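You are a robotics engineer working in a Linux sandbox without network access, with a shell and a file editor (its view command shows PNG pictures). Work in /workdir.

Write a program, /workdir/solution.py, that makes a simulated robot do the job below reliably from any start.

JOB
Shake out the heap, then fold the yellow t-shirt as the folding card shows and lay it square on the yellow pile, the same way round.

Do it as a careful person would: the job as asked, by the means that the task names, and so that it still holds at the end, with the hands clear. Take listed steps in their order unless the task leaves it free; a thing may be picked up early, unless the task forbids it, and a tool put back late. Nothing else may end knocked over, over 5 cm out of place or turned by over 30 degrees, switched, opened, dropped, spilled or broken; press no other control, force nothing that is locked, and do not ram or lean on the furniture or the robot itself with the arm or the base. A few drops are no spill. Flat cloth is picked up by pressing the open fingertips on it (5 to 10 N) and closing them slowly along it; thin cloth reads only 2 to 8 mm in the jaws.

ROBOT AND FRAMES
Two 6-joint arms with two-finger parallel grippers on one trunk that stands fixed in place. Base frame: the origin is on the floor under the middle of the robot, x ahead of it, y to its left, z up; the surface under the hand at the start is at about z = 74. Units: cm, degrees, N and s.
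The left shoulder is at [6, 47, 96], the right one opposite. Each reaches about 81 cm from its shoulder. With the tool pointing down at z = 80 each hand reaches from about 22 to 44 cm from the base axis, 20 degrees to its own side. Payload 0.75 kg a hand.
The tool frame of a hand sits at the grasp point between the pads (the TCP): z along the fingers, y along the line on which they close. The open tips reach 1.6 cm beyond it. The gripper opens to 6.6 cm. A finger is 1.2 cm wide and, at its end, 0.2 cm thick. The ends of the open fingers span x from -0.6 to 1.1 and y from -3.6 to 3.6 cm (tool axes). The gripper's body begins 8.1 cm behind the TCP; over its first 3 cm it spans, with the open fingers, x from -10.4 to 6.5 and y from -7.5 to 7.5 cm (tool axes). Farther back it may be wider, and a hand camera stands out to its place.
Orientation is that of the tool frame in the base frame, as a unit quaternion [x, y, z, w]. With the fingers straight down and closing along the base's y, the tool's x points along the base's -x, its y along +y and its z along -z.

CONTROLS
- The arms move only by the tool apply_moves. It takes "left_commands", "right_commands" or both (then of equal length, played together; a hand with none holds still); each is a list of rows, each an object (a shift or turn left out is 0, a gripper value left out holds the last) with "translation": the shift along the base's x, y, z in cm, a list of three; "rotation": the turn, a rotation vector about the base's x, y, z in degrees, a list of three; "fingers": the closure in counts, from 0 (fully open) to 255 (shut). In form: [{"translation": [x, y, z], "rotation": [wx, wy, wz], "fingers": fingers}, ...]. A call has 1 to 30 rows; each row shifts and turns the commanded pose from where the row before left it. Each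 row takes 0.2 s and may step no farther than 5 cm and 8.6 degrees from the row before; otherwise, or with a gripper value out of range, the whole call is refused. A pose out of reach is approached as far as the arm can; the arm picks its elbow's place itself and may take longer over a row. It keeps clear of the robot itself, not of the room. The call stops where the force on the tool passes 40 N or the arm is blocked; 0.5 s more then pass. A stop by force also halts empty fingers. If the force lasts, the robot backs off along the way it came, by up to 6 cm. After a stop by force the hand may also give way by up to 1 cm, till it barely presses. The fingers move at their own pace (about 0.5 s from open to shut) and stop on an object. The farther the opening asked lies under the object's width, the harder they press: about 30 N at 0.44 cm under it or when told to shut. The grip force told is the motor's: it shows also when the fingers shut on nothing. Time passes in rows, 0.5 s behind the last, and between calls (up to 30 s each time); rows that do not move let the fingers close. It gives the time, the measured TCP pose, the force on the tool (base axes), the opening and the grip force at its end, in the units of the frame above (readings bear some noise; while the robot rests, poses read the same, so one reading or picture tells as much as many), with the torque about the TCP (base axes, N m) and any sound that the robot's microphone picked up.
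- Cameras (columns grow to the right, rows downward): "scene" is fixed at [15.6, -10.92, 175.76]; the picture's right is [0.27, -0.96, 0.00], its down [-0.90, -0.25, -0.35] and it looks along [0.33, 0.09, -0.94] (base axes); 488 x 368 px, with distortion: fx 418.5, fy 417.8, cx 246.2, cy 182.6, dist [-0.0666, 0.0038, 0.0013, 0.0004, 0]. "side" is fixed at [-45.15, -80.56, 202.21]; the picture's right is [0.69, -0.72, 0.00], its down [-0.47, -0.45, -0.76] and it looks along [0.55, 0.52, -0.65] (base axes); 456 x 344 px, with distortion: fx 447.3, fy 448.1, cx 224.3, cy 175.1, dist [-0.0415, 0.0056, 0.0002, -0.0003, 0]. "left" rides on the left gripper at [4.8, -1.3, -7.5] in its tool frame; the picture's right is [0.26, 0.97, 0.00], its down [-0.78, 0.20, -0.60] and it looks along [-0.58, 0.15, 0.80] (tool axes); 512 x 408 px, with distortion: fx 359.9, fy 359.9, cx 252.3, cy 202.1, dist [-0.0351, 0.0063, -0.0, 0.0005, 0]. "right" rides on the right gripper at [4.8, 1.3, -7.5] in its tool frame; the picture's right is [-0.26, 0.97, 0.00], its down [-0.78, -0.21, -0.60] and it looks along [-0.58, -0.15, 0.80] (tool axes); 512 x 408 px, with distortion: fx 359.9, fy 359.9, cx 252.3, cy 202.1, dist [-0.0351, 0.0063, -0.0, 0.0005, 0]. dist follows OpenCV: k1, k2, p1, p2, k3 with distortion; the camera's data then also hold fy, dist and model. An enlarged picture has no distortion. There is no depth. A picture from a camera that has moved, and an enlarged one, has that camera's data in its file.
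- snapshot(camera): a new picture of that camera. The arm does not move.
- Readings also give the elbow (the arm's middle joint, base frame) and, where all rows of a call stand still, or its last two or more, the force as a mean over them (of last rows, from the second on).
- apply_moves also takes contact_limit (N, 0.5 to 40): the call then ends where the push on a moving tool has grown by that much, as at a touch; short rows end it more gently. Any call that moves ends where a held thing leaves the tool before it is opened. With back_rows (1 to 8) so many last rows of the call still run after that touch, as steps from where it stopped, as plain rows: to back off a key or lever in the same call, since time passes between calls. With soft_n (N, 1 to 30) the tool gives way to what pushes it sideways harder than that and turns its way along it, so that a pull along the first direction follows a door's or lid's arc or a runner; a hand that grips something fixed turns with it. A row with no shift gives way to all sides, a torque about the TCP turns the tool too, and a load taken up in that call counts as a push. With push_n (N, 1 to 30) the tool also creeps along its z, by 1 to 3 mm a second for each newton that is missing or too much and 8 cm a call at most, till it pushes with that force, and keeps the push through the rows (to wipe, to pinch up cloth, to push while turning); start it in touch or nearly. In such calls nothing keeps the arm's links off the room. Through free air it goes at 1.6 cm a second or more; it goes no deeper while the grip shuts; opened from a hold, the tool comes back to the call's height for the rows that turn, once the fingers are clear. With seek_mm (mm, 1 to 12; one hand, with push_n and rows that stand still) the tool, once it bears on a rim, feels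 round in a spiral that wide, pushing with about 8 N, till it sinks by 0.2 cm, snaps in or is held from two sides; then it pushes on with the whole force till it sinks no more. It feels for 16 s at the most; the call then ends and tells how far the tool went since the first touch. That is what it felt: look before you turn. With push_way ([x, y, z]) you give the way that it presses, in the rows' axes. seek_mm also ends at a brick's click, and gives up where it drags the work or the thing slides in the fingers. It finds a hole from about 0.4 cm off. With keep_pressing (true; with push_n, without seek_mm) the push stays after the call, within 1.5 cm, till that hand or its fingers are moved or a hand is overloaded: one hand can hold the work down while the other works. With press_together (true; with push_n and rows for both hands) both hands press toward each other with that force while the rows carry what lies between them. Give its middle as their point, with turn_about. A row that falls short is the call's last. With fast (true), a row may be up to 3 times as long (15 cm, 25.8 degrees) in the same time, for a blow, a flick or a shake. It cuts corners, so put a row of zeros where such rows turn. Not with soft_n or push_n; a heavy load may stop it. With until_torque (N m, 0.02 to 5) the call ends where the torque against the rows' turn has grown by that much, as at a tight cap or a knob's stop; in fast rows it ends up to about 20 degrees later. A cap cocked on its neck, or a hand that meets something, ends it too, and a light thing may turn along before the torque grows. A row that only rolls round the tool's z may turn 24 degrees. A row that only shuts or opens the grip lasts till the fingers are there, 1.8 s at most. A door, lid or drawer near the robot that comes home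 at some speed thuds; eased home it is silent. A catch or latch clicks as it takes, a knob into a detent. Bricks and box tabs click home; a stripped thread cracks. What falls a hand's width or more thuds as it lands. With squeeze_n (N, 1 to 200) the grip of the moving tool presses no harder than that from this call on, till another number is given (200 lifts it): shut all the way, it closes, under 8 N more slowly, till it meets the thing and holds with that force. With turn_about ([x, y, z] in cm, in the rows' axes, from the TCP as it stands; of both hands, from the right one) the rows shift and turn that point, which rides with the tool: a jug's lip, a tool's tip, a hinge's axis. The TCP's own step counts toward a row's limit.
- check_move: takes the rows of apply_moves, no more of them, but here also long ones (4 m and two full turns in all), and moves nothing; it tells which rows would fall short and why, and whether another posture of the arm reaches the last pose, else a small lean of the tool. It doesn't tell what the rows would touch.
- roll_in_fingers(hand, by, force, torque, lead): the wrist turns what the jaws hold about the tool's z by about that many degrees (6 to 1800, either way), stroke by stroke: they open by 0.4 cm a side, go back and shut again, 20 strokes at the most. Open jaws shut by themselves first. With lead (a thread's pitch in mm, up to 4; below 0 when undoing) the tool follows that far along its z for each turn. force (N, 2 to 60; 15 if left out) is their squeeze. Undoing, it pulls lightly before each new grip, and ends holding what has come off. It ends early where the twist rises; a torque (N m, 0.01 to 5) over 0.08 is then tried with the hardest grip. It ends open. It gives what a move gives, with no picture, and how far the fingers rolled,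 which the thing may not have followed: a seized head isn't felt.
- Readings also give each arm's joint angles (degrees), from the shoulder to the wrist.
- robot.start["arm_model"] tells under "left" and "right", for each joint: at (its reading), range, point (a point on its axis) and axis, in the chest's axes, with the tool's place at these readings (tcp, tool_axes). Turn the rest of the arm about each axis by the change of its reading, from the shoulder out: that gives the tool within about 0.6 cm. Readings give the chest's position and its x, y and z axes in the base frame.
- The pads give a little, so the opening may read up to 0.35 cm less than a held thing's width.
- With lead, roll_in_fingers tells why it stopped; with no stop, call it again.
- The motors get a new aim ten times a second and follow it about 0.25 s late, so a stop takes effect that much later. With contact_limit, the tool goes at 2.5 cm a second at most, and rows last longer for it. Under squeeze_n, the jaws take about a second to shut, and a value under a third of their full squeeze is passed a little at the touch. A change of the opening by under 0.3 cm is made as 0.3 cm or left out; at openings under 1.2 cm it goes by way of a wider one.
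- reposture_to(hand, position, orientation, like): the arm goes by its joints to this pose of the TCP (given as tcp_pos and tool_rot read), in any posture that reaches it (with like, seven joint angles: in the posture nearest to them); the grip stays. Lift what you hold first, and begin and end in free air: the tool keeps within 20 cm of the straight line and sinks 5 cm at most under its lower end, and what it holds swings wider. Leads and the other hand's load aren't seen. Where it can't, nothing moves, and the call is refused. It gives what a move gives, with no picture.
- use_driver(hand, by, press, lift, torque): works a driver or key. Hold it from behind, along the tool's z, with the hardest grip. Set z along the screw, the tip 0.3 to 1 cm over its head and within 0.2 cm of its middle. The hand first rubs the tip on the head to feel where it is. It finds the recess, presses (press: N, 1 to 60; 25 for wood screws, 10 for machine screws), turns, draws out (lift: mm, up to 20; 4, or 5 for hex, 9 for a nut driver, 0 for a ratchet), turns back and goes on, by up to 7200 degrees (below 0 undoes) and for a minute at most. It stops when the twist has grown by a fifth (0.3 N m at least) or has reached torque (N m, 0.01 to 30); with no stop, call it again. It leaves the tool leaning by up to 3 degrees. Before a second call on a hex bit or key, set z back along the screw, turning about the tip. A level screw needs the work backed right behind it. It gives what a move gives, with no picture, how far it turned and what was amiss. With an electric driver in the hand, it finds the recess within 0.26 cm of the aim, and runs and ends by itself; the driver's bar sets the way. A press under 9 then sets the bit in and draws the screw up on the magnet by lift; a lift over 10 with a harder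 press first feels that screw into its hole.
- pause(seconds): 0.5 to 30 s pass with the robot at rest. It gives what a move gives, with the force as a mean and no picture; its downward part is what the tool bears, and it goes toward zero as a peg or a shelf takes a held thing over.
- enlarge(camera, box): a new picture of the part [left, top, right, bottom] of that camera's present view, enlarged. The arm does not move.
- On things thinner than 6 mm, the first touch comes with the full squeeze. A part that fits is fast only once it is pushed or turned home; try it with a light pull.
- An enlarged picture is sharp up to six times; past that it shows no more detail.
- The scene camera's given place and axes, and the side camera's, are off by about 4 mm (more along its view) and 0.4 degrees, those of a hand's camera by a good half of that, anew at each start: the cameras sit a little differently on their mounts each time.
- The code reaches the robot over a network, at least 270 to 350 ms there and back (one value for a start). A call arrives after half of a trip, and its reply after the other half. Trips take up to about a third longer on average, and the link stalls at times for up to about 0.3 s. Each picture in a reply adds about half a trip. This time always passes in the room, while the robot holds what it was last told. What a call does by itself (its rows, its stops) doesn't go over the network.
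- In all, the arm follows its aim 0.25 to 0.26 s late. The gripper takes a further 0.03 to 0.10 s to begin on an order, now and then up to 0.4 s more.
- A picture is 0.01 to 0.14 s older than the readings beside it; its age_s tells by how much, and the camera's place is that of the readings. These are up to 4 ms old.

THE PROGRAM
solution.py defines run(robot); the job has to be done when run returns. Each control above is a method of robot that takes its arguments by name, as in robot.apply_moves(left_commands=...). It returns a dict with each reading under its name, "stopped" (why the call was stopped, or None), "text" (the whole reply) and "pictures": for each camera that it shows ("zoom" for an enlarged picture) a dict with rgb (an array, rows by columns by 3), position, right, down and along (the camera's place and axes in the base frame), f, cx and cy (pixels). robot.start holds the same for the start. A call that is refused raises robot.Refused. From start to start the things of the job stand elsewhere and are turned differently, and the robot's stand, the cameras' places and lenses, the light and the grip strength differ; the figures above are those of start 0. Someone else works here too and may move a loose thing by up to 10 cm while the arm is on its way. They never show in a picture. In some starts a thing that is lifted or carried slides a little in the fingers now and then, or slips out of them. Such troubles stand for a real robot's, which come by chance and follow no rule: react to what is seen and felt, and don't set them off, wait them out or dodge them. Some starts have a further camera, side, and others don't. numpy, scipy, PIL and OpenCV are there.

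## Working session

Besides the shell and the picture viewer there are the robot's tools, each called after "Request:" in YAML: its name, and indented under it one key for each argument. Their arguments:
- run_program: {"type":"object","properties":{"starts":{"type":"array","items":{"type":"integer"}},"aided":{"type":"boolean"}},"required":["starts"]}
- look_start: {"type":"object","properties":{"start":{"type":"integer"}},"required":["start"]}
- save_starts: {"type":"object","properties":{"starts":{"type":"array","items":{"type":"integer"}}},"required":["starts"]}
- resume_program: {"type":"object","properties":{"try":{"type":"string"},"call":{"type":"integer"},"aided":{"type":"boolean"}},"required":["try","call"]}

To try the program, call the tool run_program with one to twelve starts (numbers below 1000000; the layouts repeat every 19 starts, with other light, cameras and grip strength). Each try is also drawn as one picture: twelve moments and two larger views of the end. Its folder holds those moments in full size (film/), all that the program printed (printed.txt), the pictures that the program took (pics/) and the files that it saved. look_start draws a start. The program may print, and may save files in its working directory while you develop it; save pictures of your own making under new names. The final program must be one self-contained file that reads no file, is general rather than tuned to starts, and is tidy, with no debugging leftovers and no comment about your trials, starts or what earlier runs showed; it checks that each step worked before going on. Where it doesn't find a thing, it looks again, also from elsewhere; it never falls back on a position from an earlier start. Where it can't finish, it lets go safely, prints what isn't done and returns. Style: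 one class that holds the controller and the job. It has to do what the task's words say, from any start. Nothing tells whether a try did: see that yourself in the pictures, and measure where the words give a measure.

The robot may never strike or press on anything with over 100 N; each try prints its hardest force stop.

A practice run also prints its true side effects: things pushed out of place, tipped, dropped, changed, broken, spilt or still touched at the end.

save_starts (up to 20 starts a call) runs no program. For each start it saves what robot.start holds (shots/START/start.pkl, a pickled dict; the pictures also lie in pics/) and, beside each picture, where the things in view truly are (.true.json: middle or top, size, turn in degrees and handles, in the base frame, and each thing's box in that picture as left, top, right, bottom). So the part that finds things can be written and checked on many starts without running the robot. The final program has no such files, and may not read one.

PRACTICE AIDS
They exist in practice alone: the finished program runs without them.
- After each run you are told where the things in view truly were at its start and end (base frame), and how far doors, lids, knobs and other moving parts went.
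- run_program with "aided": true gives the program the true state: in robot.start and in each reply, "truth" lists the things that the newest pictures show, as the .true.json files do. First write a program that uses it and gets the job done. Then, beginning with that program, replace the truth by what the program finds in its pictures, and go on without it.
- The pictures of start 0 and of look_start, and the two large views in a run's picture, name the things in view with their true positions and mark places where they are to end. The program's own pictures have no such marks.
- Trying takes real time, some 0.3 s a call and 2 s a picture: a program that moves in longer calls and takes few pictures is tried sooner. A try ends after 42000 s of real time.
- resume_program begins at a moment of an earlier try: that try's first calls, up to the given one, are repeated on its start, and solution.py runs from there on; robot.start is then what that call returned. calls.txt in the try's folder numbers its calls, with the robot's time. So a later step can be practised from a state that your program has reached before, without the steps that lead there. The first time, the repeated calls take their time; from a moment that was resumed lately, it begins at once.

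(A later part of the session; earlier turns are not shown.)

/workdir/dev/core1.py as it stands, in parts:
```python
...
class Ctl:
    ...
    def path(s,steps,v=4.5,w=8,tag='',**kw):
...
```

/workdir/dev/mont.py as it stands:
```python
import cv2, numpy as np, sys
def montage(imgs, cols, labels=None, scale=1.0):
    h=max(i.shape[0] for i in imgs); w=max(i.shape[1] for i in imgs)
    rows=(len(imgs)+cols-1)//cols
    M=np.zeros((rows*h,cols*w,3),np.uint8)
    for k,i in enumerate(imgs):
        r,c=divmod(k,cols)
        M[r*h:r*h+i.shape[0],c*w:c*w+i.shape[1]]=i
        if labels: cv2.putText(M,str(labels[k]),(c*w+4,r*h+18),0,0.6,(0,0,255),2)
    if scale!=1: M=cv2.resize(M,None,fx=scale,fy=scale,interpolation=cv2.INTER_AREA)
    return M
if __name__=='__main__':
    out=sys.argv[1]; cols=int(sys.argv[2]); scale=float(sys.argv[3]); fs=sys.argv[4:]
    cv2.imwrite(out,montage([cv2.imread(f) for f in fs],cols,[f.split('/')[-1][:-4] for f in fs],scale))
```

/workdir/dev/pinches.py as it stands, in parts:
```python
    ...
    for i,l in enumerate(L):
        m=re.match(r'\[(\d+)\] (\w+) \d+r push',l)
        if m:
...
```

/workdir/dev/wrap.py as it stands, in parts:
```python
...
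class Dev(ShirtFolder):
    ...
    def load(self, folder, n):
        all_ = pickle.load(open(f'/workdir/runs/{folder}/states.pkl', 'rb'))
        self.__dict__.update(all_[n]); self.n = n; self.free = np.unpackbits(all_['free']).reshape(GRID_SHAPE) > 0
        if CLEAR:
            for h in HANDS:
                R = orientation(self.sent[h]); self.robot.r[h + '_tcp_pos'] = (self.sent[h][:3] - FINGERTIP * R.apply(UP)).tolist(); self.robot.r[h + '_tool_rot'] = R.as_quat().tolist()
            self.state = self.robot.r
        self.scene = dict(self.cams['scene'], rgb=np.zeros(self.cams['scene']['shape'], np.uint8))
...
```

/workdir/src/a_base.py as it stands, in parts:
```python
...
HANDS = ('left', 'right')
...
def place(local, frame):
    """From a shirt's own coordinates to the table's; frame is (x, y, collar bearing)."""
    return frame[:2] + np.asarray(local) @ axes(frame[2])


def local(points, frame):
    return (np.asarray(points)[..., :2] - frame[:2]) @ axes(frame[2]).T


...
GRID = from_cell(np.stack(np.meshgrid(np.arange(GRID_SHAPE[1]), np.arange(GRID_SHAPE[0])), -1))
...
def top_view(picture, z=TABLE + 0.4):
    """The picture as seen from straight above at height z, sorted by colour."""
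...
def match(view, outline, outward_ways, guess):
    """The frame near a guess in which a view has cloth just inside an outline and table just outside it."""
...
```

```bash
cd /workdir; for d in 039_start{6,9,16} 040_start{22,27,28}; do echo "## $d"; awk '/^== fold_hem/{f=1} /^== (give|return|end)/{f=0} f' runs/$d/log.txt | grep -B3 -A2 'push wall' | cut -c1-210 | sed 's/ q .*//; s/left joints allow.*//' | head -13; done; sed -n 1,400p runs/040_start22/calls.txt | grep -n push_n | tail -3 | cut -c1-600
```

```text
## 039_start6
[102] fold_hem 11r wall 3285 t 219.0  
     l [46.4, 6.7, 76.9, -3.4, -7.5, 0.7] err [-0.3, 0.7, 0.3] F [1.0, -0.9, 0.2] w 3.98
     r [30.1, 3.4, 76.6, 9.1, -4.9, 1.7] err [-1.2, -0.6, -0.0] F [-0.8, -1.7, 0.1] w 3.98
[103] fold_hem 10r push wall 3377 t 222.4  
     l [47.3, 3.7, 74.4, -0.5, -10.8, 1.0] err [0.4, 1.0, -0.5] F [0.7, 0.7, 5.4] w 0.24
     r [30.9, 2.5, 74.3, 9.2, -5.3, 2.4] err [-1.6, 0.4, -1.0] F [1.1, 5.9, 7.6] w 0.31
--
  pinch {'left': [46.7, 3.6, 74.0, -9.6, -14.6, 33.2]} [4.4]
[107] fold_hem 10r wall 3660 t 231.3  
     l [45.4, 6.5, 76.9, -8.6, -14.3, 33.8] err [-0.1, 1.1, 0.3] F [0.1, -1.2, 0.5] w 4.45
[108] fold_hem 10r push wall 3748 t 234.3  
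     l [47.1, 3.3, 74.2, -5.8, -17.6, 33.9] err [0.0, 1.2, -0.7] F [-3.7, 3.7, 7.5] w 0.54
  widths [0.54] {'left': [0.4, -0.3]} gap 16.2
## 039_start9
[106] fold_hem 16r wall 2889 t 210.3  
     l [48.4, 1.2, 74.7, 15.7, -8.9, -2.7] err [0.3, 0.7, -1.9] F [-5.5, 5.5, 12.9] w 4.01
     r [36.5, -0.1, 75.2, 12.8, -11.0, 166.7] err [2.0, 0.1, -1.4] F [0.1, 1.6, 1.4] w 4.03
[107] fold_hem 10r push wall 2967 t 213.1  
     l [48.2, -1.8, 75.0, 18.3, -12.0, -2.9] err [0.7, 0.9, -2.1] F [-3.2, 5.3, 8.6] w 0.5
     r [34.6, -2.4, 74.4, 13.4, -10.3, 167.0] err [2.5, 0.5, -2.2] F [2.8, 3.7, 8.0] w 0.43
--
[123] stack 11r wall 3382 t 253.5  
     l [29.9, -10.5, 77.1, 21.5, -8.4, -45.6] err [0.2, 1.1, -0.7] F [-1.8, 3.6, 1.3] w 6.6
     r [50.6, -9.9, 78.7, -6.4, 6.8, 41.5] err [2.1, 1.2, 0.9] F [1.2, 1.5, 0.2] w 6.41
[124] stack 10r push wall 3499 t 256.9  
     l [31.7, -10.1, 74.8, 21.0, -8.6, -46.2] err [-0.8, -0.1, -2.3] F [-1.4, 2.7, 5.8] w 0.36
     r [46.1, -8.6, 74.5, -5.9, 7.3, 41.3] err [2.7, 1.0, -1.0] F [2.8, -0.7, 9.7] w 0.36
## 039_start16
[98] fold_hem 11r wall 2837 t 206.8  
     l [47.4, 8.5, 76.6, 0.6, -7.0, 2.8] err [0.4, 0.3, -0.0] F [-1.1, 0.1, 1.4] w 4.05
     r [31.3, 6.9, 76.5, 23.6, -1.1, 12.4] err [0.1, -0.7, -0.1] F [-0.3, -1.8, 1.4] w 4.01
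[99] fold_hem 10r push wall 2892 t 209.6  
     l [47.6, 6.0, 74.5, 0.9, -7.5, 2.8] err [0.9, 0.6, -0.8] F [-1.5, 3.1, 8.7] w 0.48
     r [31.9, 5.8, 74.9, 24.1, -0.8, 12.9] err [0.3, 0.0, -0.4] F [0.4, 1.6, 9.2] w 0.45
--
[115] stack 11r wall 3181 t 244.8  
     l [29.5, -10.2, 77.4, 22.2, -6.2, -42.3] err [0.1, 0.8, -0.4] F [-1.2, 3.4, 0.3] w 6.57
     r [48.3, -9.9, 77.9, -7.0, 5.9, 50.5] err [0.1, -0.5, 0.1] F [0.1, 0.8, 0.9] w 6.41
[116] stack 10r push wall 3275 t 247.7  
     l [31.6, -9.4, 75.0, 22.5, -6.9, -42.4] err [-0.3, -0.5, -1.8] F [-0.7, -3.5, 10.4] w 0.82
     r [46.2, -7.4, 74.5, -6.6, 6.4, 49.9] err [1.2, -1.0, -1.8] F [3.2, -0.3, 11.3] w 0.76
## 040_start22
[147] fold_hem 11r wall 4676 t 299.9  
     l [41.6, 7.3, 77.2, -9.5, -7.6, 0.9] err [-0.2, 0.9, 0.6] F [1.6, 0.1, 0.7] w 3.97
     r [27.3, 4.0, 76.3, 6.5, -7.5, 3.1] err [0.2, -0.9, -0.3] F [-0.3, -4.9, 0.7] w 3.97
[148] fold_hem 10r push wall 4747 t 303.0  
     l [42.0, 4.2, 73.8, -9.8, -7.6, 0.7] err [-0.0, 1.2, -0.8] F [-3.7, 5.3, 7.3] w 0.47
     r [27.1, 3.5, 74.4, 7.7, -5.8, 3.6] err [-0.1, 0.2, -1.1] F [1.0, 6.1, 7.3] w 0.47
--
[160] stack 11r wall 5097 t 328.2  
     l [29.1, -11.0, 77.6, 22.1, -10.4, -48.4] err [-0.7, 1.1, -0.2] F [-1.2, 3.8, 0.4] w 6.6
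     r [45.4, -12.4, 78.4, -6.6, 5.8, 44.9] err [0.2, -0.4, 0.6] F [-0.1, -0.1, 0.7] w 6.35
[161] stack 10r push wall 5202 t 331.1  
     l [32.2, -10.5, 74.9, 22.1, -10.8, -48.5] err [-1.3, 0.1, -1.7] F [-3.0, 2.8, 6.9] w 0.28
     r [43.2, -9.5, 74.2, -5.8, 6.4, 44.2] err [0.9, -0.7, -1.7] F [1.6, -0.7, 7.7] w 0.34
## 040_start27
[137] fold_hem 11r wall 5517 t 300.6  
     l [45.5, 3.8, 76.6, 1.1, -7.6, -7.7] err [-0.3, 0.2, 0.0] F [0.5, -0.6, 1.0] w 4.02
     r [28.5, 4.5, 76.6, 10.6, -5.1, 1.0] err [-1.2, -0.5, -0.0] F [-1.1, -2.1, 0.9] w 4.03
[138] fold_hem 10r push wall 5580 t 303.5  
     l [45.7, 1.4, 74.1, 4.1, -10.7, -7.8] err [-0.0, 0.5, -1.1] F [0.2, 0.7, 2.9] w 0.23
     r [29.6, 3.4, 74.4, 10.7, -5.8, 0.9] err [-1.3, 0.4, -0.9] F [0.4, 6.1, 7.7] w 0.23
--
[142] fold_hem 11r wall 5647 t 312.8  
     l [45.5, 3.7, 77.2, 2.7, -8.2, -11.0] err [-0.4, 0.3, 0.6] F [0.9, -1.1, 0.0] w 4.43
     r [28.5, 4.0, 76.4, 11.9, -6.6, -4.8] err [-1.3, -0.8, -0.2] F [-1.0, -4.0, 0.6] w 4.43
[143] fold_hem 10r push wall 5700 t 315.7  
     l [45.7, 0.9, 74.1, 5.3, -11.3, -11.2] err [-0.0, 0.5, -0.5] F [0.6, 1.3, 3.4] w 0.24
     r [29.6, 3.1, 74.4, 12.2, -6.7, -5.2] err [-1.3, 0.2, -1.0] F [1.7, 6.2, 8.1] w 0.44
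## 040_start28
[155] fold_hem 16r wall 4642 t 319.9  
     l [48.6, 2.2, 76.5, 14.9, -9.6, -10.6] err [0.5, 1.1, -0.1] F [0.8, -0.8, -0.7] w 4.0
     r [31.2, -0.2, 76.8, 1.6, -8.7, 173.6] err [-0.1, -0.4, 0.2] F [1.0, 0.2, 1.5] w 4.02
[156] fold_hem 10r push wall 4715 t 322.8  
     l [47.8, -1.4, 74.7, 17.4, -12.1, -10.5] err [0.8, 1.1, -0.7] F [-0.2, 1.7, 3.7] w 0.24
     r [30.8, -1.6, 74.4, 2.3, -8.0, 174.3] err [-0.5, 0.4, -0.6] F [2.4, 5.4, 8.4] w 0.62
--
  pinch {'left': [47.7, -1.2, 74.0, 15.7, -11.2, -14.1]} [4.4]
[160] fold_hem 10r wall 4983 t 331.7  
     l [48.9, 2.3, 77.0, 16.0, -10.7, -14.0] err [0.6, 1.3, 0.4] F [0.7, -0.9, 0.5] w 4.43
[161] fold_hem 10r push wall 5074 t 334.6  
     l [47.9, -1.7, 74.7, 18.1, -12.9, -14.0] err [1.0, 1.4, -0.1] F [0.7, -0.8, 4.3] w 0.08
  widths [0.08] {'left': [0.2, -0.5]} gap 17.2
```

```bash
cd /workdir; for k in 22 24 26 27 28 35; do echo "## $k $(grep variant runs/040_start$k/log.txt) $(grep -o 'edge.*' runs/040_start$k/log.txt)"; grep -E 'down gap|ready|line -1' runs/040_start$k/log.txt | cut -c1-230 | sed "s/'left'/l/; s/'right'/r/"; done
```

```text
## 22 variant {'SHAKE': True, 'MINFLIPS': 4, 'FLIPS': 6} edge 26.0 right -39.8
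  down gap 40.4 {l: [-6.7, -33.5], r: [-9.7, 6.8]}
  line -1 [9.9, 10.5] 0.2 {}
  ready True flip 1 area 1329 purple 3.1 misfit [0.4, 0.9, 1.2, 2.5, -1.5, 0.4] [35.1, -27.9, -87.8] truth [[12.8, -33.8], [-3.0, -31.5], [2.2, 3.6], [25.7, 2.5]]
  down gap 42.8 {l: [-6.7, -33.7], r: [-9.7, 8.9]}
  line -1 [7.0, 9.4] 1.4 {}
  ready False flip 2 area 1249 purple 0.0 misfit [0.2, 0.5, 0.7, 1.2, -0.7, 0.5] [34.0, -30.1, -85.8] truth [[0.4, -33.5], [14.4, -34.9], [25.6, 1.6], [1.5, 1.0]]
  down gap 43.3 {l: [-6.6, -34.1], r: [-9.8, 9.2]}
  line -1 [8.9, 12.2] 0.6 {}
  ready False flip 3 area 1354 purple 8.1 misfit [0.3, 0.6, 0.8, 1.6, -0.3, -0.7] [36.6, -28.9, -84.3] truth [[15.6, -35.4], [-0.7, -32.4], [-0.2, 3.1], [24.5, 2.9]]
  down gap 43.3 {l: [-6.6, -34.0], r: [-9.8, 9.2]}
  line -1 [8.4, 11.0] 1.3 {}
  ready True flip 4 area 1311 purple 0.0 misfit [0.2, 0.4, 0.6, 1.0, -0.3, -0.6] [36.3, -29.3, -84.3] truth [[0.0, -32.9], [16.0, -35.5], [24.6, 2.4], [-1.0, 2.1]]
  line -1 [8.4, 11.0] 1.3 {}
## 24 variant {'MINFLIPS': 4, 'FLIPS': 6} edge 24.75 right -38.2
  down gap 42.5 {l: [-6.4, -33.3], r: [-9.9, 9.1]}
  ready False flip 1 area 1369 purple 6.2 misfit [0.2, 0.6, 1.4, 1.8, -0.1, -1.4] [36.9, -25.7, -88.2] truth [[17.0, -35.0], [-2.1, -34.4], [0.9, 0.9], [24.4, 3.3]]
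  down gap 42.5 {l: [-6.4, -33.2], r: [-9.9, 9.1]}
  line -1 [10.2, 11.7] 0.4 {}
  ready True flip 2 area 1362 purple 0.0 misfit [0.3, 0.5, 0.9, 1.6, -0.4, -0.6] [36.7, -26.5, -87.3] truth [[-1.2, -34.0], [15.4, -35.1], [24.8, 1.4], [-0.6, 2.5]]
  down gap 42.4 {l: [-6.6, -33.2], r: [-10.0, 9.0]}
  line -1 [10.7, 11.3] 0.2 {}
  ready True flip 3 area 1367 purple 14.8 misfit [0.2, 0.7, 1.1, 1.5, -0.3, -1.0] [37.0, -25.6, -88.3] truth [[15.6, -34.9], [-2.8, -33.7], [-0.1, 2.3], [24.6, 1.4]]
## 26 variant {'SIDEWAYS': True, 'MINFLIPS': 0, 'FLIPS': 6} edge 30.25 right -34.400000000000006
  down gap 42.7 {l: [-7.0, -33.0], r: [-10.1, 9.6]}
  line -1 [13.2, 11.7] 0.6 {}
  ready False flip 1 area 1428 purple 1.8 misfit [0.2, 0.6, 0.9, 1.5, 0.0, -0.8] [39.8, -21.5, -94.4] truth [[16.5, -35.1], [-6.4, -34.4], [2.4, 1.2], [24.6, 2.8]]
  down gap 42.7 {l: [-6.8, -33.0], r: [-10.2, 9.6]}
  line -1 [13.1, 9.4] 0.8 {}
  ready False flip 2 area 1386 purple 0.0 misfit [0.2, 0.6, 0.8, 1.4, -0.3, -0.3] [39.0, -22.6, -97.5] truth [[-7.5, -35.1], [15.6, -34.9], [24.7, 1.5], [3.0, 0.7]]
  down gap 42.6 {l: [-6.9, -32.9], r: [-10.2, 9.6]}
  line -1 [14.3, 11.0] 0.8 {}
  ready False flip 3 area 1404 purple 5.6 misfit [0.2, 0.5, 1.0, 1.4, -0.5, -1.2] [39.7, -22.0, -95.8] truth [[14.9, -34.8], [-8.0, -34.4], [2.0, 1.5], [24.3, 1.6]]
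  down gap 42.5 {l: [-6.8, -32.8], r: [-10.2, 9.6]}
  line -1 [12.4, 10.0] 0.6 {}
  ready False flip 4 area 1369 purple 0.0 misfit [0.1, 0.3, 0.8, 1.0, -0.2, -1.0] [39.0, -23.0, -95.8] truth [[-8.9, -35.4], [14.7, -35.2], [24.0, 1.0], [3.5, 0.4]]
  down gap 42.7 {l: [-6.9, -33.0], r: [-10.3, 9.6]}
  line -1 [12.7, 9.8] 0.4 {}
  ready False flip 5 area 1377 purple 2.2 misfit [0.3, 0.6, 0.8, 1.3, -0.0, -0.1] [38.1, -21.5, -95.0] truth [[14.4, -35.3], [-8.1, -34.5], [4.4, 0.4], [25.1, 0.8]]
  down gap 42.6 {l: [-7.0, -33.0], r: [-10.4, 9.5]}
  line -1 [12.8, 9.1] 0.4 {}
  ready False flip 6 area 1347 purple 0.0 misfit [0.1, 0.6, 0.9, 2.1, -0.6, -0.9] [38.5, -22.5, -96.4] truth [[-9.6, -35.4], [13.1, -35.0], [24.2, -1.1], [4.6, 0.1]]
## 27 variant {'SIDEWAYS': True, 'MINFLIPS': 4, 'FLIPS': 6} edge 20.25 right -44.2
  down gap 42.8 {l: [-7.2, -33.1], r: [-10.2, 9.6]}
  ready False flip 1 area 1191 purple 2.7 misfit [0.4, 2.5, 3.7, 4.8, -0.3, -1.4] [34.2, -30.2, -94.5] truth [[16.6, -35.3], [-5.1, -35.8], [2.7, -0.1], [24.0, 2.0]]
  down gap 43.0 {l: [-7.1, -33.3], r: [-10.5, 9.6]}
  line -1 [11.1, 9.0] 0.9 {}
  ready True flip 2 area 1328 purple 0.0 misfit [0.2, 0.3, 0.6, 1.2, -0.1, -0.1] [35.2, -30.5, -95.4] truth [[-7.4, -35.4], [15.3, -35.7], [25.7, 1.6], [1.2, 0.4]]
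  line -1 [11.1, 9.0] 0.9 {}
## 28 variant {'SHAKE': True, 'MINFLIPS': 0, 'FLIPS': 6} edge 29.75 right -53.400000000000006
  down gap 42.3 {l: [-6.4, -33.3], r: [-9.9, 8.8]}
  line -1 [9.1, 8.6] 0.2 {}
  ready True flip 1 area 1291 purple 5.6 misfit [0.1, 0.4, 0.8, 1.5, -0.0, 0.3] [37.4, -34.0, -90.8] truth [[17.4, -34.8], [-1.2, -33.8], [2.6, 1.4], [26.2, 2.9]]
  down gap 42.4 {l: [-5.8, -33.5], r: [-9.9, 8.7]}
  line -1 [14.4, 9.4] 0.5 {}
  ready False flip 2 area 1296 purple 0.0 misfit [0.3, 0.5, 0.8, 1.3, -0.6, -0.0] [37.9, -34.5, -90.5] truth [[-2.6, -32.9], [15.6, -35.0], [25.7, 2.0], [2.4, 1.7]]
  down gap 42.6 {l: [-6.0, -33.7], r: [-10.0, 8.7]}
  line -1 [11.0, 9.1] 0.3 {}
  ready True flip 3 area 1285 purple 1.9 misfit [0.2, 0.5, 0.7, 1.0, -0.3, -0.4] [37.5, -33.8, -91.5] truth [[16.3, -34.6], [-3.5, -34.0], [4.2, 1.2], [25.3, 2.5]]
  down gap 42.9 {l: [-6.0, -33.8], r: [-10.1, 8.9]}
  line -1 [9.0, 8.8] 0.7 {}
  ready True flip 4 area 1284 purple 0.0 misfit [0.3, 0.4, 0.6, 0.9, -0.3, -0.1] [37.8, -34.2, -90.3] truth [[-2.6, -33.8], [15.5, -34.9], [25.7, 1.4], [2.8, 1.5]]
  line -1 [9.0, 8.8] 0.7 {}
## 35 variant {'MU': 0.15, 'MINFLIPS': 0, 'FLIPS': 6} edge 25.0 right -38.8
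  down gap 42.4 {l: [-6.2, -33.4], r: [-9.8, 8.9]}
  line -1 [10.5, 10.7] 0.8 {}
  ready True flip 1 area 1355 purple 6.8 misfit [0.3, 0.7, 1.1, 1.4, 0.2, -0.9] [36.3, -25.4, -89.8] truth [[16.0, -34.5], [-2.7, -33.3], [1.7, 1.7], [25.0, 3.2]]
  down gap 42.2 {l: [-6.3, -33.3], r: [-9.9, 8.8]}
  line -1 [13.0, 9.4] 1.1 {}
  ready False flip 2 area 1346 purple 0.0 misfit [0.3, 0.7, 1.0, 2.3, -0.3, -0.6] [34.4, -26.8, -99.1] truth [[-8.7, -33.2], [12.9, -34.7], [25.3, -1.3], [6.1, 1.2]]
  down gap 42.3 {l: [-6.4, -33.1], r: [-10.1, 9.1]}
  ready False flip 3 area 1292 purple 8.3 misfit [0.3, 1.2, 1.5, 2.1, -0.2, -1.0] [34.7, -25.0, -90.8] truth [[13.4, -34.6], [-4.9, -32.9], [3.6, 1.6], [25.7, -0.6]]
  down gap 42.5 {l: [-6.5, -33.2], r: [-10.2, 9.2]}
  ready False flip 4 area 1231 purple 0.0 misfit [0.3, 1.6, 1.9, 3.2, -0.4, -1.5] [34.7, -27.1, -89.5] truth [[-3.6, -34.2], [12.6, -34.3], [23.9, -1.0], [4.9, 0.1]]
  down gap 42.7 {l: [-6.8, -33.2], r: [-10.5, 9.3]}
  ready False flip 5 area 1210 purple 3.5 misfit [0.6, 1.5, 2.8, 8.2, -0.4, -0.6] [31.4, -25.0, -94.7] truth [[12.8, -34.8], [-3.1, -31.8], [6.4, 1.4], [27.3, -1.8]]
  down gap 42.8 {l: [-6.9, -33.4], r: [-10.4, 9.2]}
  ready False flip 6 area 1226 purple 0.0 misfit [0.6, 1.4, 1.7, 2.4, -0.7, -1.7] [34.0, -26.4, -89.3] truth [[-2.6, -33.3], [11.9, -34.4], [24.5, -2.2], [5.2, 0.9]]
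```

```bash
cd /workdir; cat tmp/flips.py | head -30; diff <(sed -n '/def choose_frame/,/measuring the shirt/p' dev/b_job_v3a.py) /dev/null | head -80; sed -n '/def spread_out/,/measuring the shirt/p' dev/b_job_v3a.py | head -5; grep -n "def " dev/b_job_v3a.py | sed -n 38,52p
```

```text
import sys; sys.path.insert(0,'/workdir/dev')
from rev import *
ims=[];lab=[]; run=sys.argv[1]; n=int(sys.argv[2])
for k in map(int,sys.argv[3:]):
    Ls=[L for L in looks(run,k) if re.search('spread|turn_over',L['name']) and not L['held']][:n]
    for L in Ls: ims.append(draw(run,k,L,box=(70,17,18,-50),px=float(os.environ.get('PX',3.7)),rim=False,outline=False)); lab.append(f"{k} {L['name'][:5]}")
    while len(ims)%n: ims.append(ims[-1]*0); lab.append('')
cv2.imwrite('/workdir/tmp/a.png',montage(ims,n,lab,1))
    def spread_out(self):
        """Shake the shirt by a sleeve and a hem corner, and unroll it on the table toward the robot."""
        y = self.hem_place()
        in_reach = SHOULDER['right'][0] + np.sqrt(max(72.5 ** 2 - (y - 1 - SHOULDER['right'][1]) ** 2, 0)) - 8.5
        x = max(self.edge + 13, min(40, in_reach, self.far_limit(y - 8, y + 4) - 22))
313:        def stroke(share):
324:    def take(self, options, force=7, thickness=0.3, least=0.15):
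338:    def take_corner(self, hand, direction=None):
340:        def options(deeper):
348:    def shake_out(self):
365:    def take_loose_corner(self):
377:    def lay_aside(self):
382:        def over(z, onward=0):
389:    def hang_and_trail(self):
400:    def hang_and_drape(self):
405:        def both(x, z, slack=0):
415:    def hem_place(self):
419:    def middle_place(self):
423:    def unrolling(self, ends, way, gap, drag, rest, lift=0.0, back=0.0):
436:    def spread_out(self):
```

```bash
cd /workdir; sed -n '/def hem_place/,/def own_cloth/p' dev/b_job_v3a.py; cat > tmp/p5.py <<'E'
import sys,pickle,json,glob
exec(open('/workdir/src/a_base.py').read())
for k in list(range(38))+[45]:
    st=pickle.load(open(f'/workdir/shots/{k}/start.pkl','rb')); v=top_view(st['pictures']['scene'])
    r=[GRID[v.seen&(abs(GRID[...,0]-x)<0.11)][:,1].min() for x in (30,42,52,64)]
    l=[GRID[v.seen&(abs(GRID[...,0]-x)<0.11)][:,1].max() for x in (30,52)]
    if max(r)>-50 or min(l)<50: print(k,k%19,np.round(r),np.round(l))
E
python tmp/p5.py
```

```text
    def hem_place(self):
        """The y of the hem when the flat shirt lies between the things on the table, its collar to the right."""
        return max(self.right_limit + 48.5, min(self.pile_side() - 6, 6))

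    def middle_place(self):
        """The x of the shirt's middle line while it is folded."""
        return max(38.3, self.edge + 11.3)

    def unrolling(self, ends, way, gap, drag, rest, lift=0.0, back=0.0):
        """The hands' poses while they lay the shirt down along way, with rest still to go to their ends."""
        points = {}
        for hand in HANDS:
            hanging = max(rest + way @ (ends[hand] - ends['right']), 0)
            points[hand] = at(ends[hand] - way * (hanging + drag * min(rest / 22, 1) - back), TABLE + 1.7 + hanging + lift)
        left, right = points['left'], points['right']
        left[0] = min(left[0], 61, self.far_limit(ends['left'][1] - 14, ends['left'][1] + 4) - 3)
        right += max(ROBOT_FRONT + 1.5 - right[0], 0) * np.array([1, 0, 1.5])
        left, right = (within_reach(hand, np.r_[points[hand], 0, 0, 0])[:3] for hand in HANDS)
        right[1] = left[1] - np.sqrt(max(gap ** 2 - (right - left)[0] ** 2 - (right - left)[2] ** 2, 400))
        return {'left': self.carrying('left', left), 'right': self.carrying('right', right)}

    def spread_out(self):
        """Shake the shirt by a sleeve and a hem corner, and unroll it on the table toward the robot."""
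        y = self.hem_place()
        in_reach = SHOULDER['right'][0] + np.sqrt(max(72.5 ** 2 - (y - 1 - SHOULDER['right'][1]) ** 2, 0)) - 8.5
        x = max(self.edge + 13, min(40, in_reach, self.far_limit(y - 8, y + 4) - 22))
        self.frame = np.array([x, y + HEM_CORNER[1], -90.0])
        ends = {'left': place((-13.5, -33), self.frame), 'right': place((-23, 0), self.frame)}
        stage = partial(self.unrolling, ends, heading(175), 32, 6)
        hanging = stage(49, 13, 24)
        hanging['left'] = self.carrying('left', hanging['left'][:3], twist=hanging['left'][5] - 110)
        self.move({**self.raised(HANDS, 5), 'speed': 3}, hanging, speed=7)
        self.shake(*HANDS)
        self.move(stage(49, 5), {'rows': 2}, speed=4)
        self.follow([stage(rest) for rest in np.linspace(49, 0, 25)], speed=4)
        self.let_go(*HANDS)
        self.find_shirt()

    # ------------------------------------------------------------ measuring the shirt in its frame

    def own_cloth(self):
1 1 [-50. -50. -51. -52.] [65. 65.]
5 5 [-44. -44. -44. -44.] [65. 65.]
7 7 [ -9. -14. -19. -25.] [65. 65.]
9 9 [-57. -66. -71. -71.] [22. 49.]
12 12 [-42. -43. -44. -46.] [65. 65.]
13 13 [ -9. -35. -33. -32.] [65. 65.]
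14 14 [-71. -71. -71. -71.] [48. 52.]
16 16 [-54. -51. -49. -46.] [65. 65.]
18 18 [-37. -42. -47. -52.] [65. 65.]
22 3 [-40. -43. -45. -48.] [65. 65.]
24 5 [-38. -40. -41. -43.] [65. 65.]
26 7 [-44. -58. -69. -71.] [50. 65.]
28 9 [-67. -60. -54. -48.] [46. 59.]
31 12 [-51. -48. -45. -42.] [65. 65.]
32 13 [ 15.  -3. -18. -23.] [65. 65.]
33 14 [-71. -71. -71. -71.] [43. 45.]
35 16 [-47. -48. -49. -50.] [65. 65.]
37 18 [-41. -52. -61. -71.] [50. 65.]
45 7 [-44. -44. -44. -45.] [65. 65.]
```

```bash
cd /workdir; cat > tmp/p6.py <<'E'
import sys,ast; sys.path.insert(0,'/workdir/dev')
from rev import *
for k in (22,24,26,27,28,35):
    txt=open(f'/workdir/runs/040_start{k}/log.txt').read().split('\n'); st=pickle.load(open(f'/workdir/runs/040_start{k}/states.pkl','rb'))
    n=0; line=None
    for l in txt:
        m=re.match(r'\[(\d+)\]',l)
        if m: n=int(m.group(1))
        if 'down gap' in l: h=ast.literal_eval(l[l.index('{'):]); plan=st[n]['frame']; line=None
        if 'line -1' in l: line=l.split('line -1')[1][:18]
        if '  ready' in l:
            f=np.array(ast.literal_eval(re.findall(r'\[[^\[\]]*\]',l)[1])); T=ast.literal_eval(l[l.index('truth')+6:])
            print(k,'off',np.round(f-plan,1),'hands',[np.round(local(place(h[a],plan),f),1).tolist() for a in HANDS],'line',line,'hemcorner',min(T[:2]),'tip',min(T[2:]))
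E
python tmp/p6.py; PX=3.4 python tmp/flips.py 040 5 22 24 28 26
```

```text
22 off [-2.9  1.3  2.2] hands [[-2.6, -32.3], [-7.1, 7.9]] line  [9.9, 10.5] 0.2 { hemcorner [-3.0, -31.5] tip [2.2, 3.6]
22 off [-4.  -0.9  4.2] hands [[-0.2, -34.7], [-6.3, 7.6]] line  [7.0, 9.4] 1.4 {} hemcorner [0.4, -33.5] tip [1.5, 1.0]
22 off [-1.4  0.3  5.7] hands [[-1.8, -34.1], [-9.3, 8.6]] line  [8.9, 12.2] 0.6 { hemcorner [-0.7, -32.4] tip [-0.2, 3.1]
22 off [-1.7 -0.2  5.7] hands [[-1.5, -34.5], [-9.0, 8.2]] line  [8.4, 11.0] 1.3 { hemcorner [0.0, -32.9] tip [-1.0, 2.1]
24 off [-1.1 -0.2  1.8] hands [[-4.2, -33.6], [-9.1, 8.6]] line None hemcorner [-2.1, -34.4] tip [0.9, 0.9]
24 off [-1.3 -1.   2.7] hands [[-3.5, -34.4], [-9.0, 7.7]] line  [10.2, 11.7] 0.4  hemcorner [-1.2, -34.0] tip [-0.6, 2.5]
24 off [-1.  -0.1  1.7] hands [[-4.6, -33.5], [-9.3, 8.6]] line  [10.7, 11.3] 0.2  hemcorner [-2.8, -33.7] tip [-0.1, 2.3]
26 off [-1.8 -0.6 -4.4] hands [[-7.8, -33.1], [-7.6, 9.6]] line  [13.2, 11.7] 0.6  hemcorner [-6.4, -34.4] tip [2.4, 1.2]
26 off [-2.5 -1.7 -7.5] hands [[-8.7, -33.8], [-6.6, 8.8]] line  [13.1, 9.4] 0.8 { hemcorner [-7.5, -35.1] tip [3.0, 0.7]
26 off [-1.8 -1.1 -5.8] hands [[-8.5, -33.3], [-7.4, 9.3]] line  [14.3, 11.0] 0.8  hemcorner [-8.0, -34.4] tip [2.0, 1.5]
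26 off [-2.5 -2.1 -5.8] hands [[-7.8, -34.3], [-6.9, 8.2]] line  [12.4, 10.0] 0.6  hemcorner [-8.9, -35.4] tip [3.5, 0.4]
26 off [-3.4 -0.6 -5. ] hands [[-6.4, -33.2], [-6.0, 9.6]] line  [12.7, 9.8] 0.4 { hemcorner [-8.1, -34.5] tip [4.4, 0.4]
26 off [-3.  -1.6 -6.4] hands [[-7.8, -33.9], [-6.4, 8.7]] line  [12.8, 9.1] 0.4 { hemcorner [-9.6, -35.4] tip [4.6, 0.1]
27 off [-3.8 -1.2 -4.5] hands [[-6.1, -33.9], [-5.7, 8.9]] line None hemcorner [-5.1, -35.8] tip [2.7, -0.1]
27 off [-2.8 -1.5 -5.4] hands [[-7.6, -34.2], [-6.9, 8.8]] line  [11.1, 9.0] 0.9 { hemcorner [-7.4, -35.4] tip [1.2, 0.4]
28 off [-3.6 -0.8 -0.8] hands [[-3.2, -34.1], [-6.1, 8.0]] line  [9.1, 8.6] 0.2 {} hemcorner [-1.2, -33.8] tip [2.6, 1.4]
28 off [-3.1 -1.4 -0.5] hands [[-3.0, -34.8], [-6.7, 7.4]] line  [14.4, 9.4] 0.5 { hemcorner [-2.6, -32.9] tip [2.4, 1.7]
28 off [-3.5 -0.7 -1.5] hands [[-3.3, -34.3], [-6.2, 8.2]] line  [11.0, 9.1] 0.3 { hemcorner [-3.5, -34.0] tip [4.2, 1.2]
28 off [-3.2 -1.1 -0.3] hands [[-2.9, -34.8], [-6.8, 7.9]] line  [9.0, 8.8] 0.7 {} hemcorner [-2.6, -33.8] tip [2.8, 1.5]
35 off [-1.7 -0.1  0.2] hands [[-4.4, -33.5], [-8.1, 8.8]] line  [10.5, 10.7] 0.8  hemcorner [-2.7, -33.3] tip [1.7, 1.7]
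35 off [-3.6 -1.5 -9.1] hands [[-8.2, -33.9], [-5.1, 8.2]] line  [13.0, 9.4] 1.1 { hemcorner [-8.7, -33.2] tip [6.1, 1.2]
35 off [-3.3  0.3 -0.8] hands [[-3.6, -32.8], [-6.7, 9.5]] line None hemcorner [-4.9, -32.9] tip [3.6, 1.6]
35 off [-3.3 -1.8  0.5] hands [[-2.9, -35.0], [-7.0, 7.3]] line None hemcorner [-3.6, -34.2] tip [4.9, 0.1]
35 off [-6.6  0.3 -4.7] hands [[-2.9, -32.8], [-3.1, 9.9]] line None hemcorner [-3.1, -31.8] tip [6.4, 1.4]
35 off [-4.  -1.1  0.7] hands [[-2.5, -34.5], [-6.5, 8.0]] line None hemcorner [-2.6, -33.3] tip [5.2, 0.9]
```

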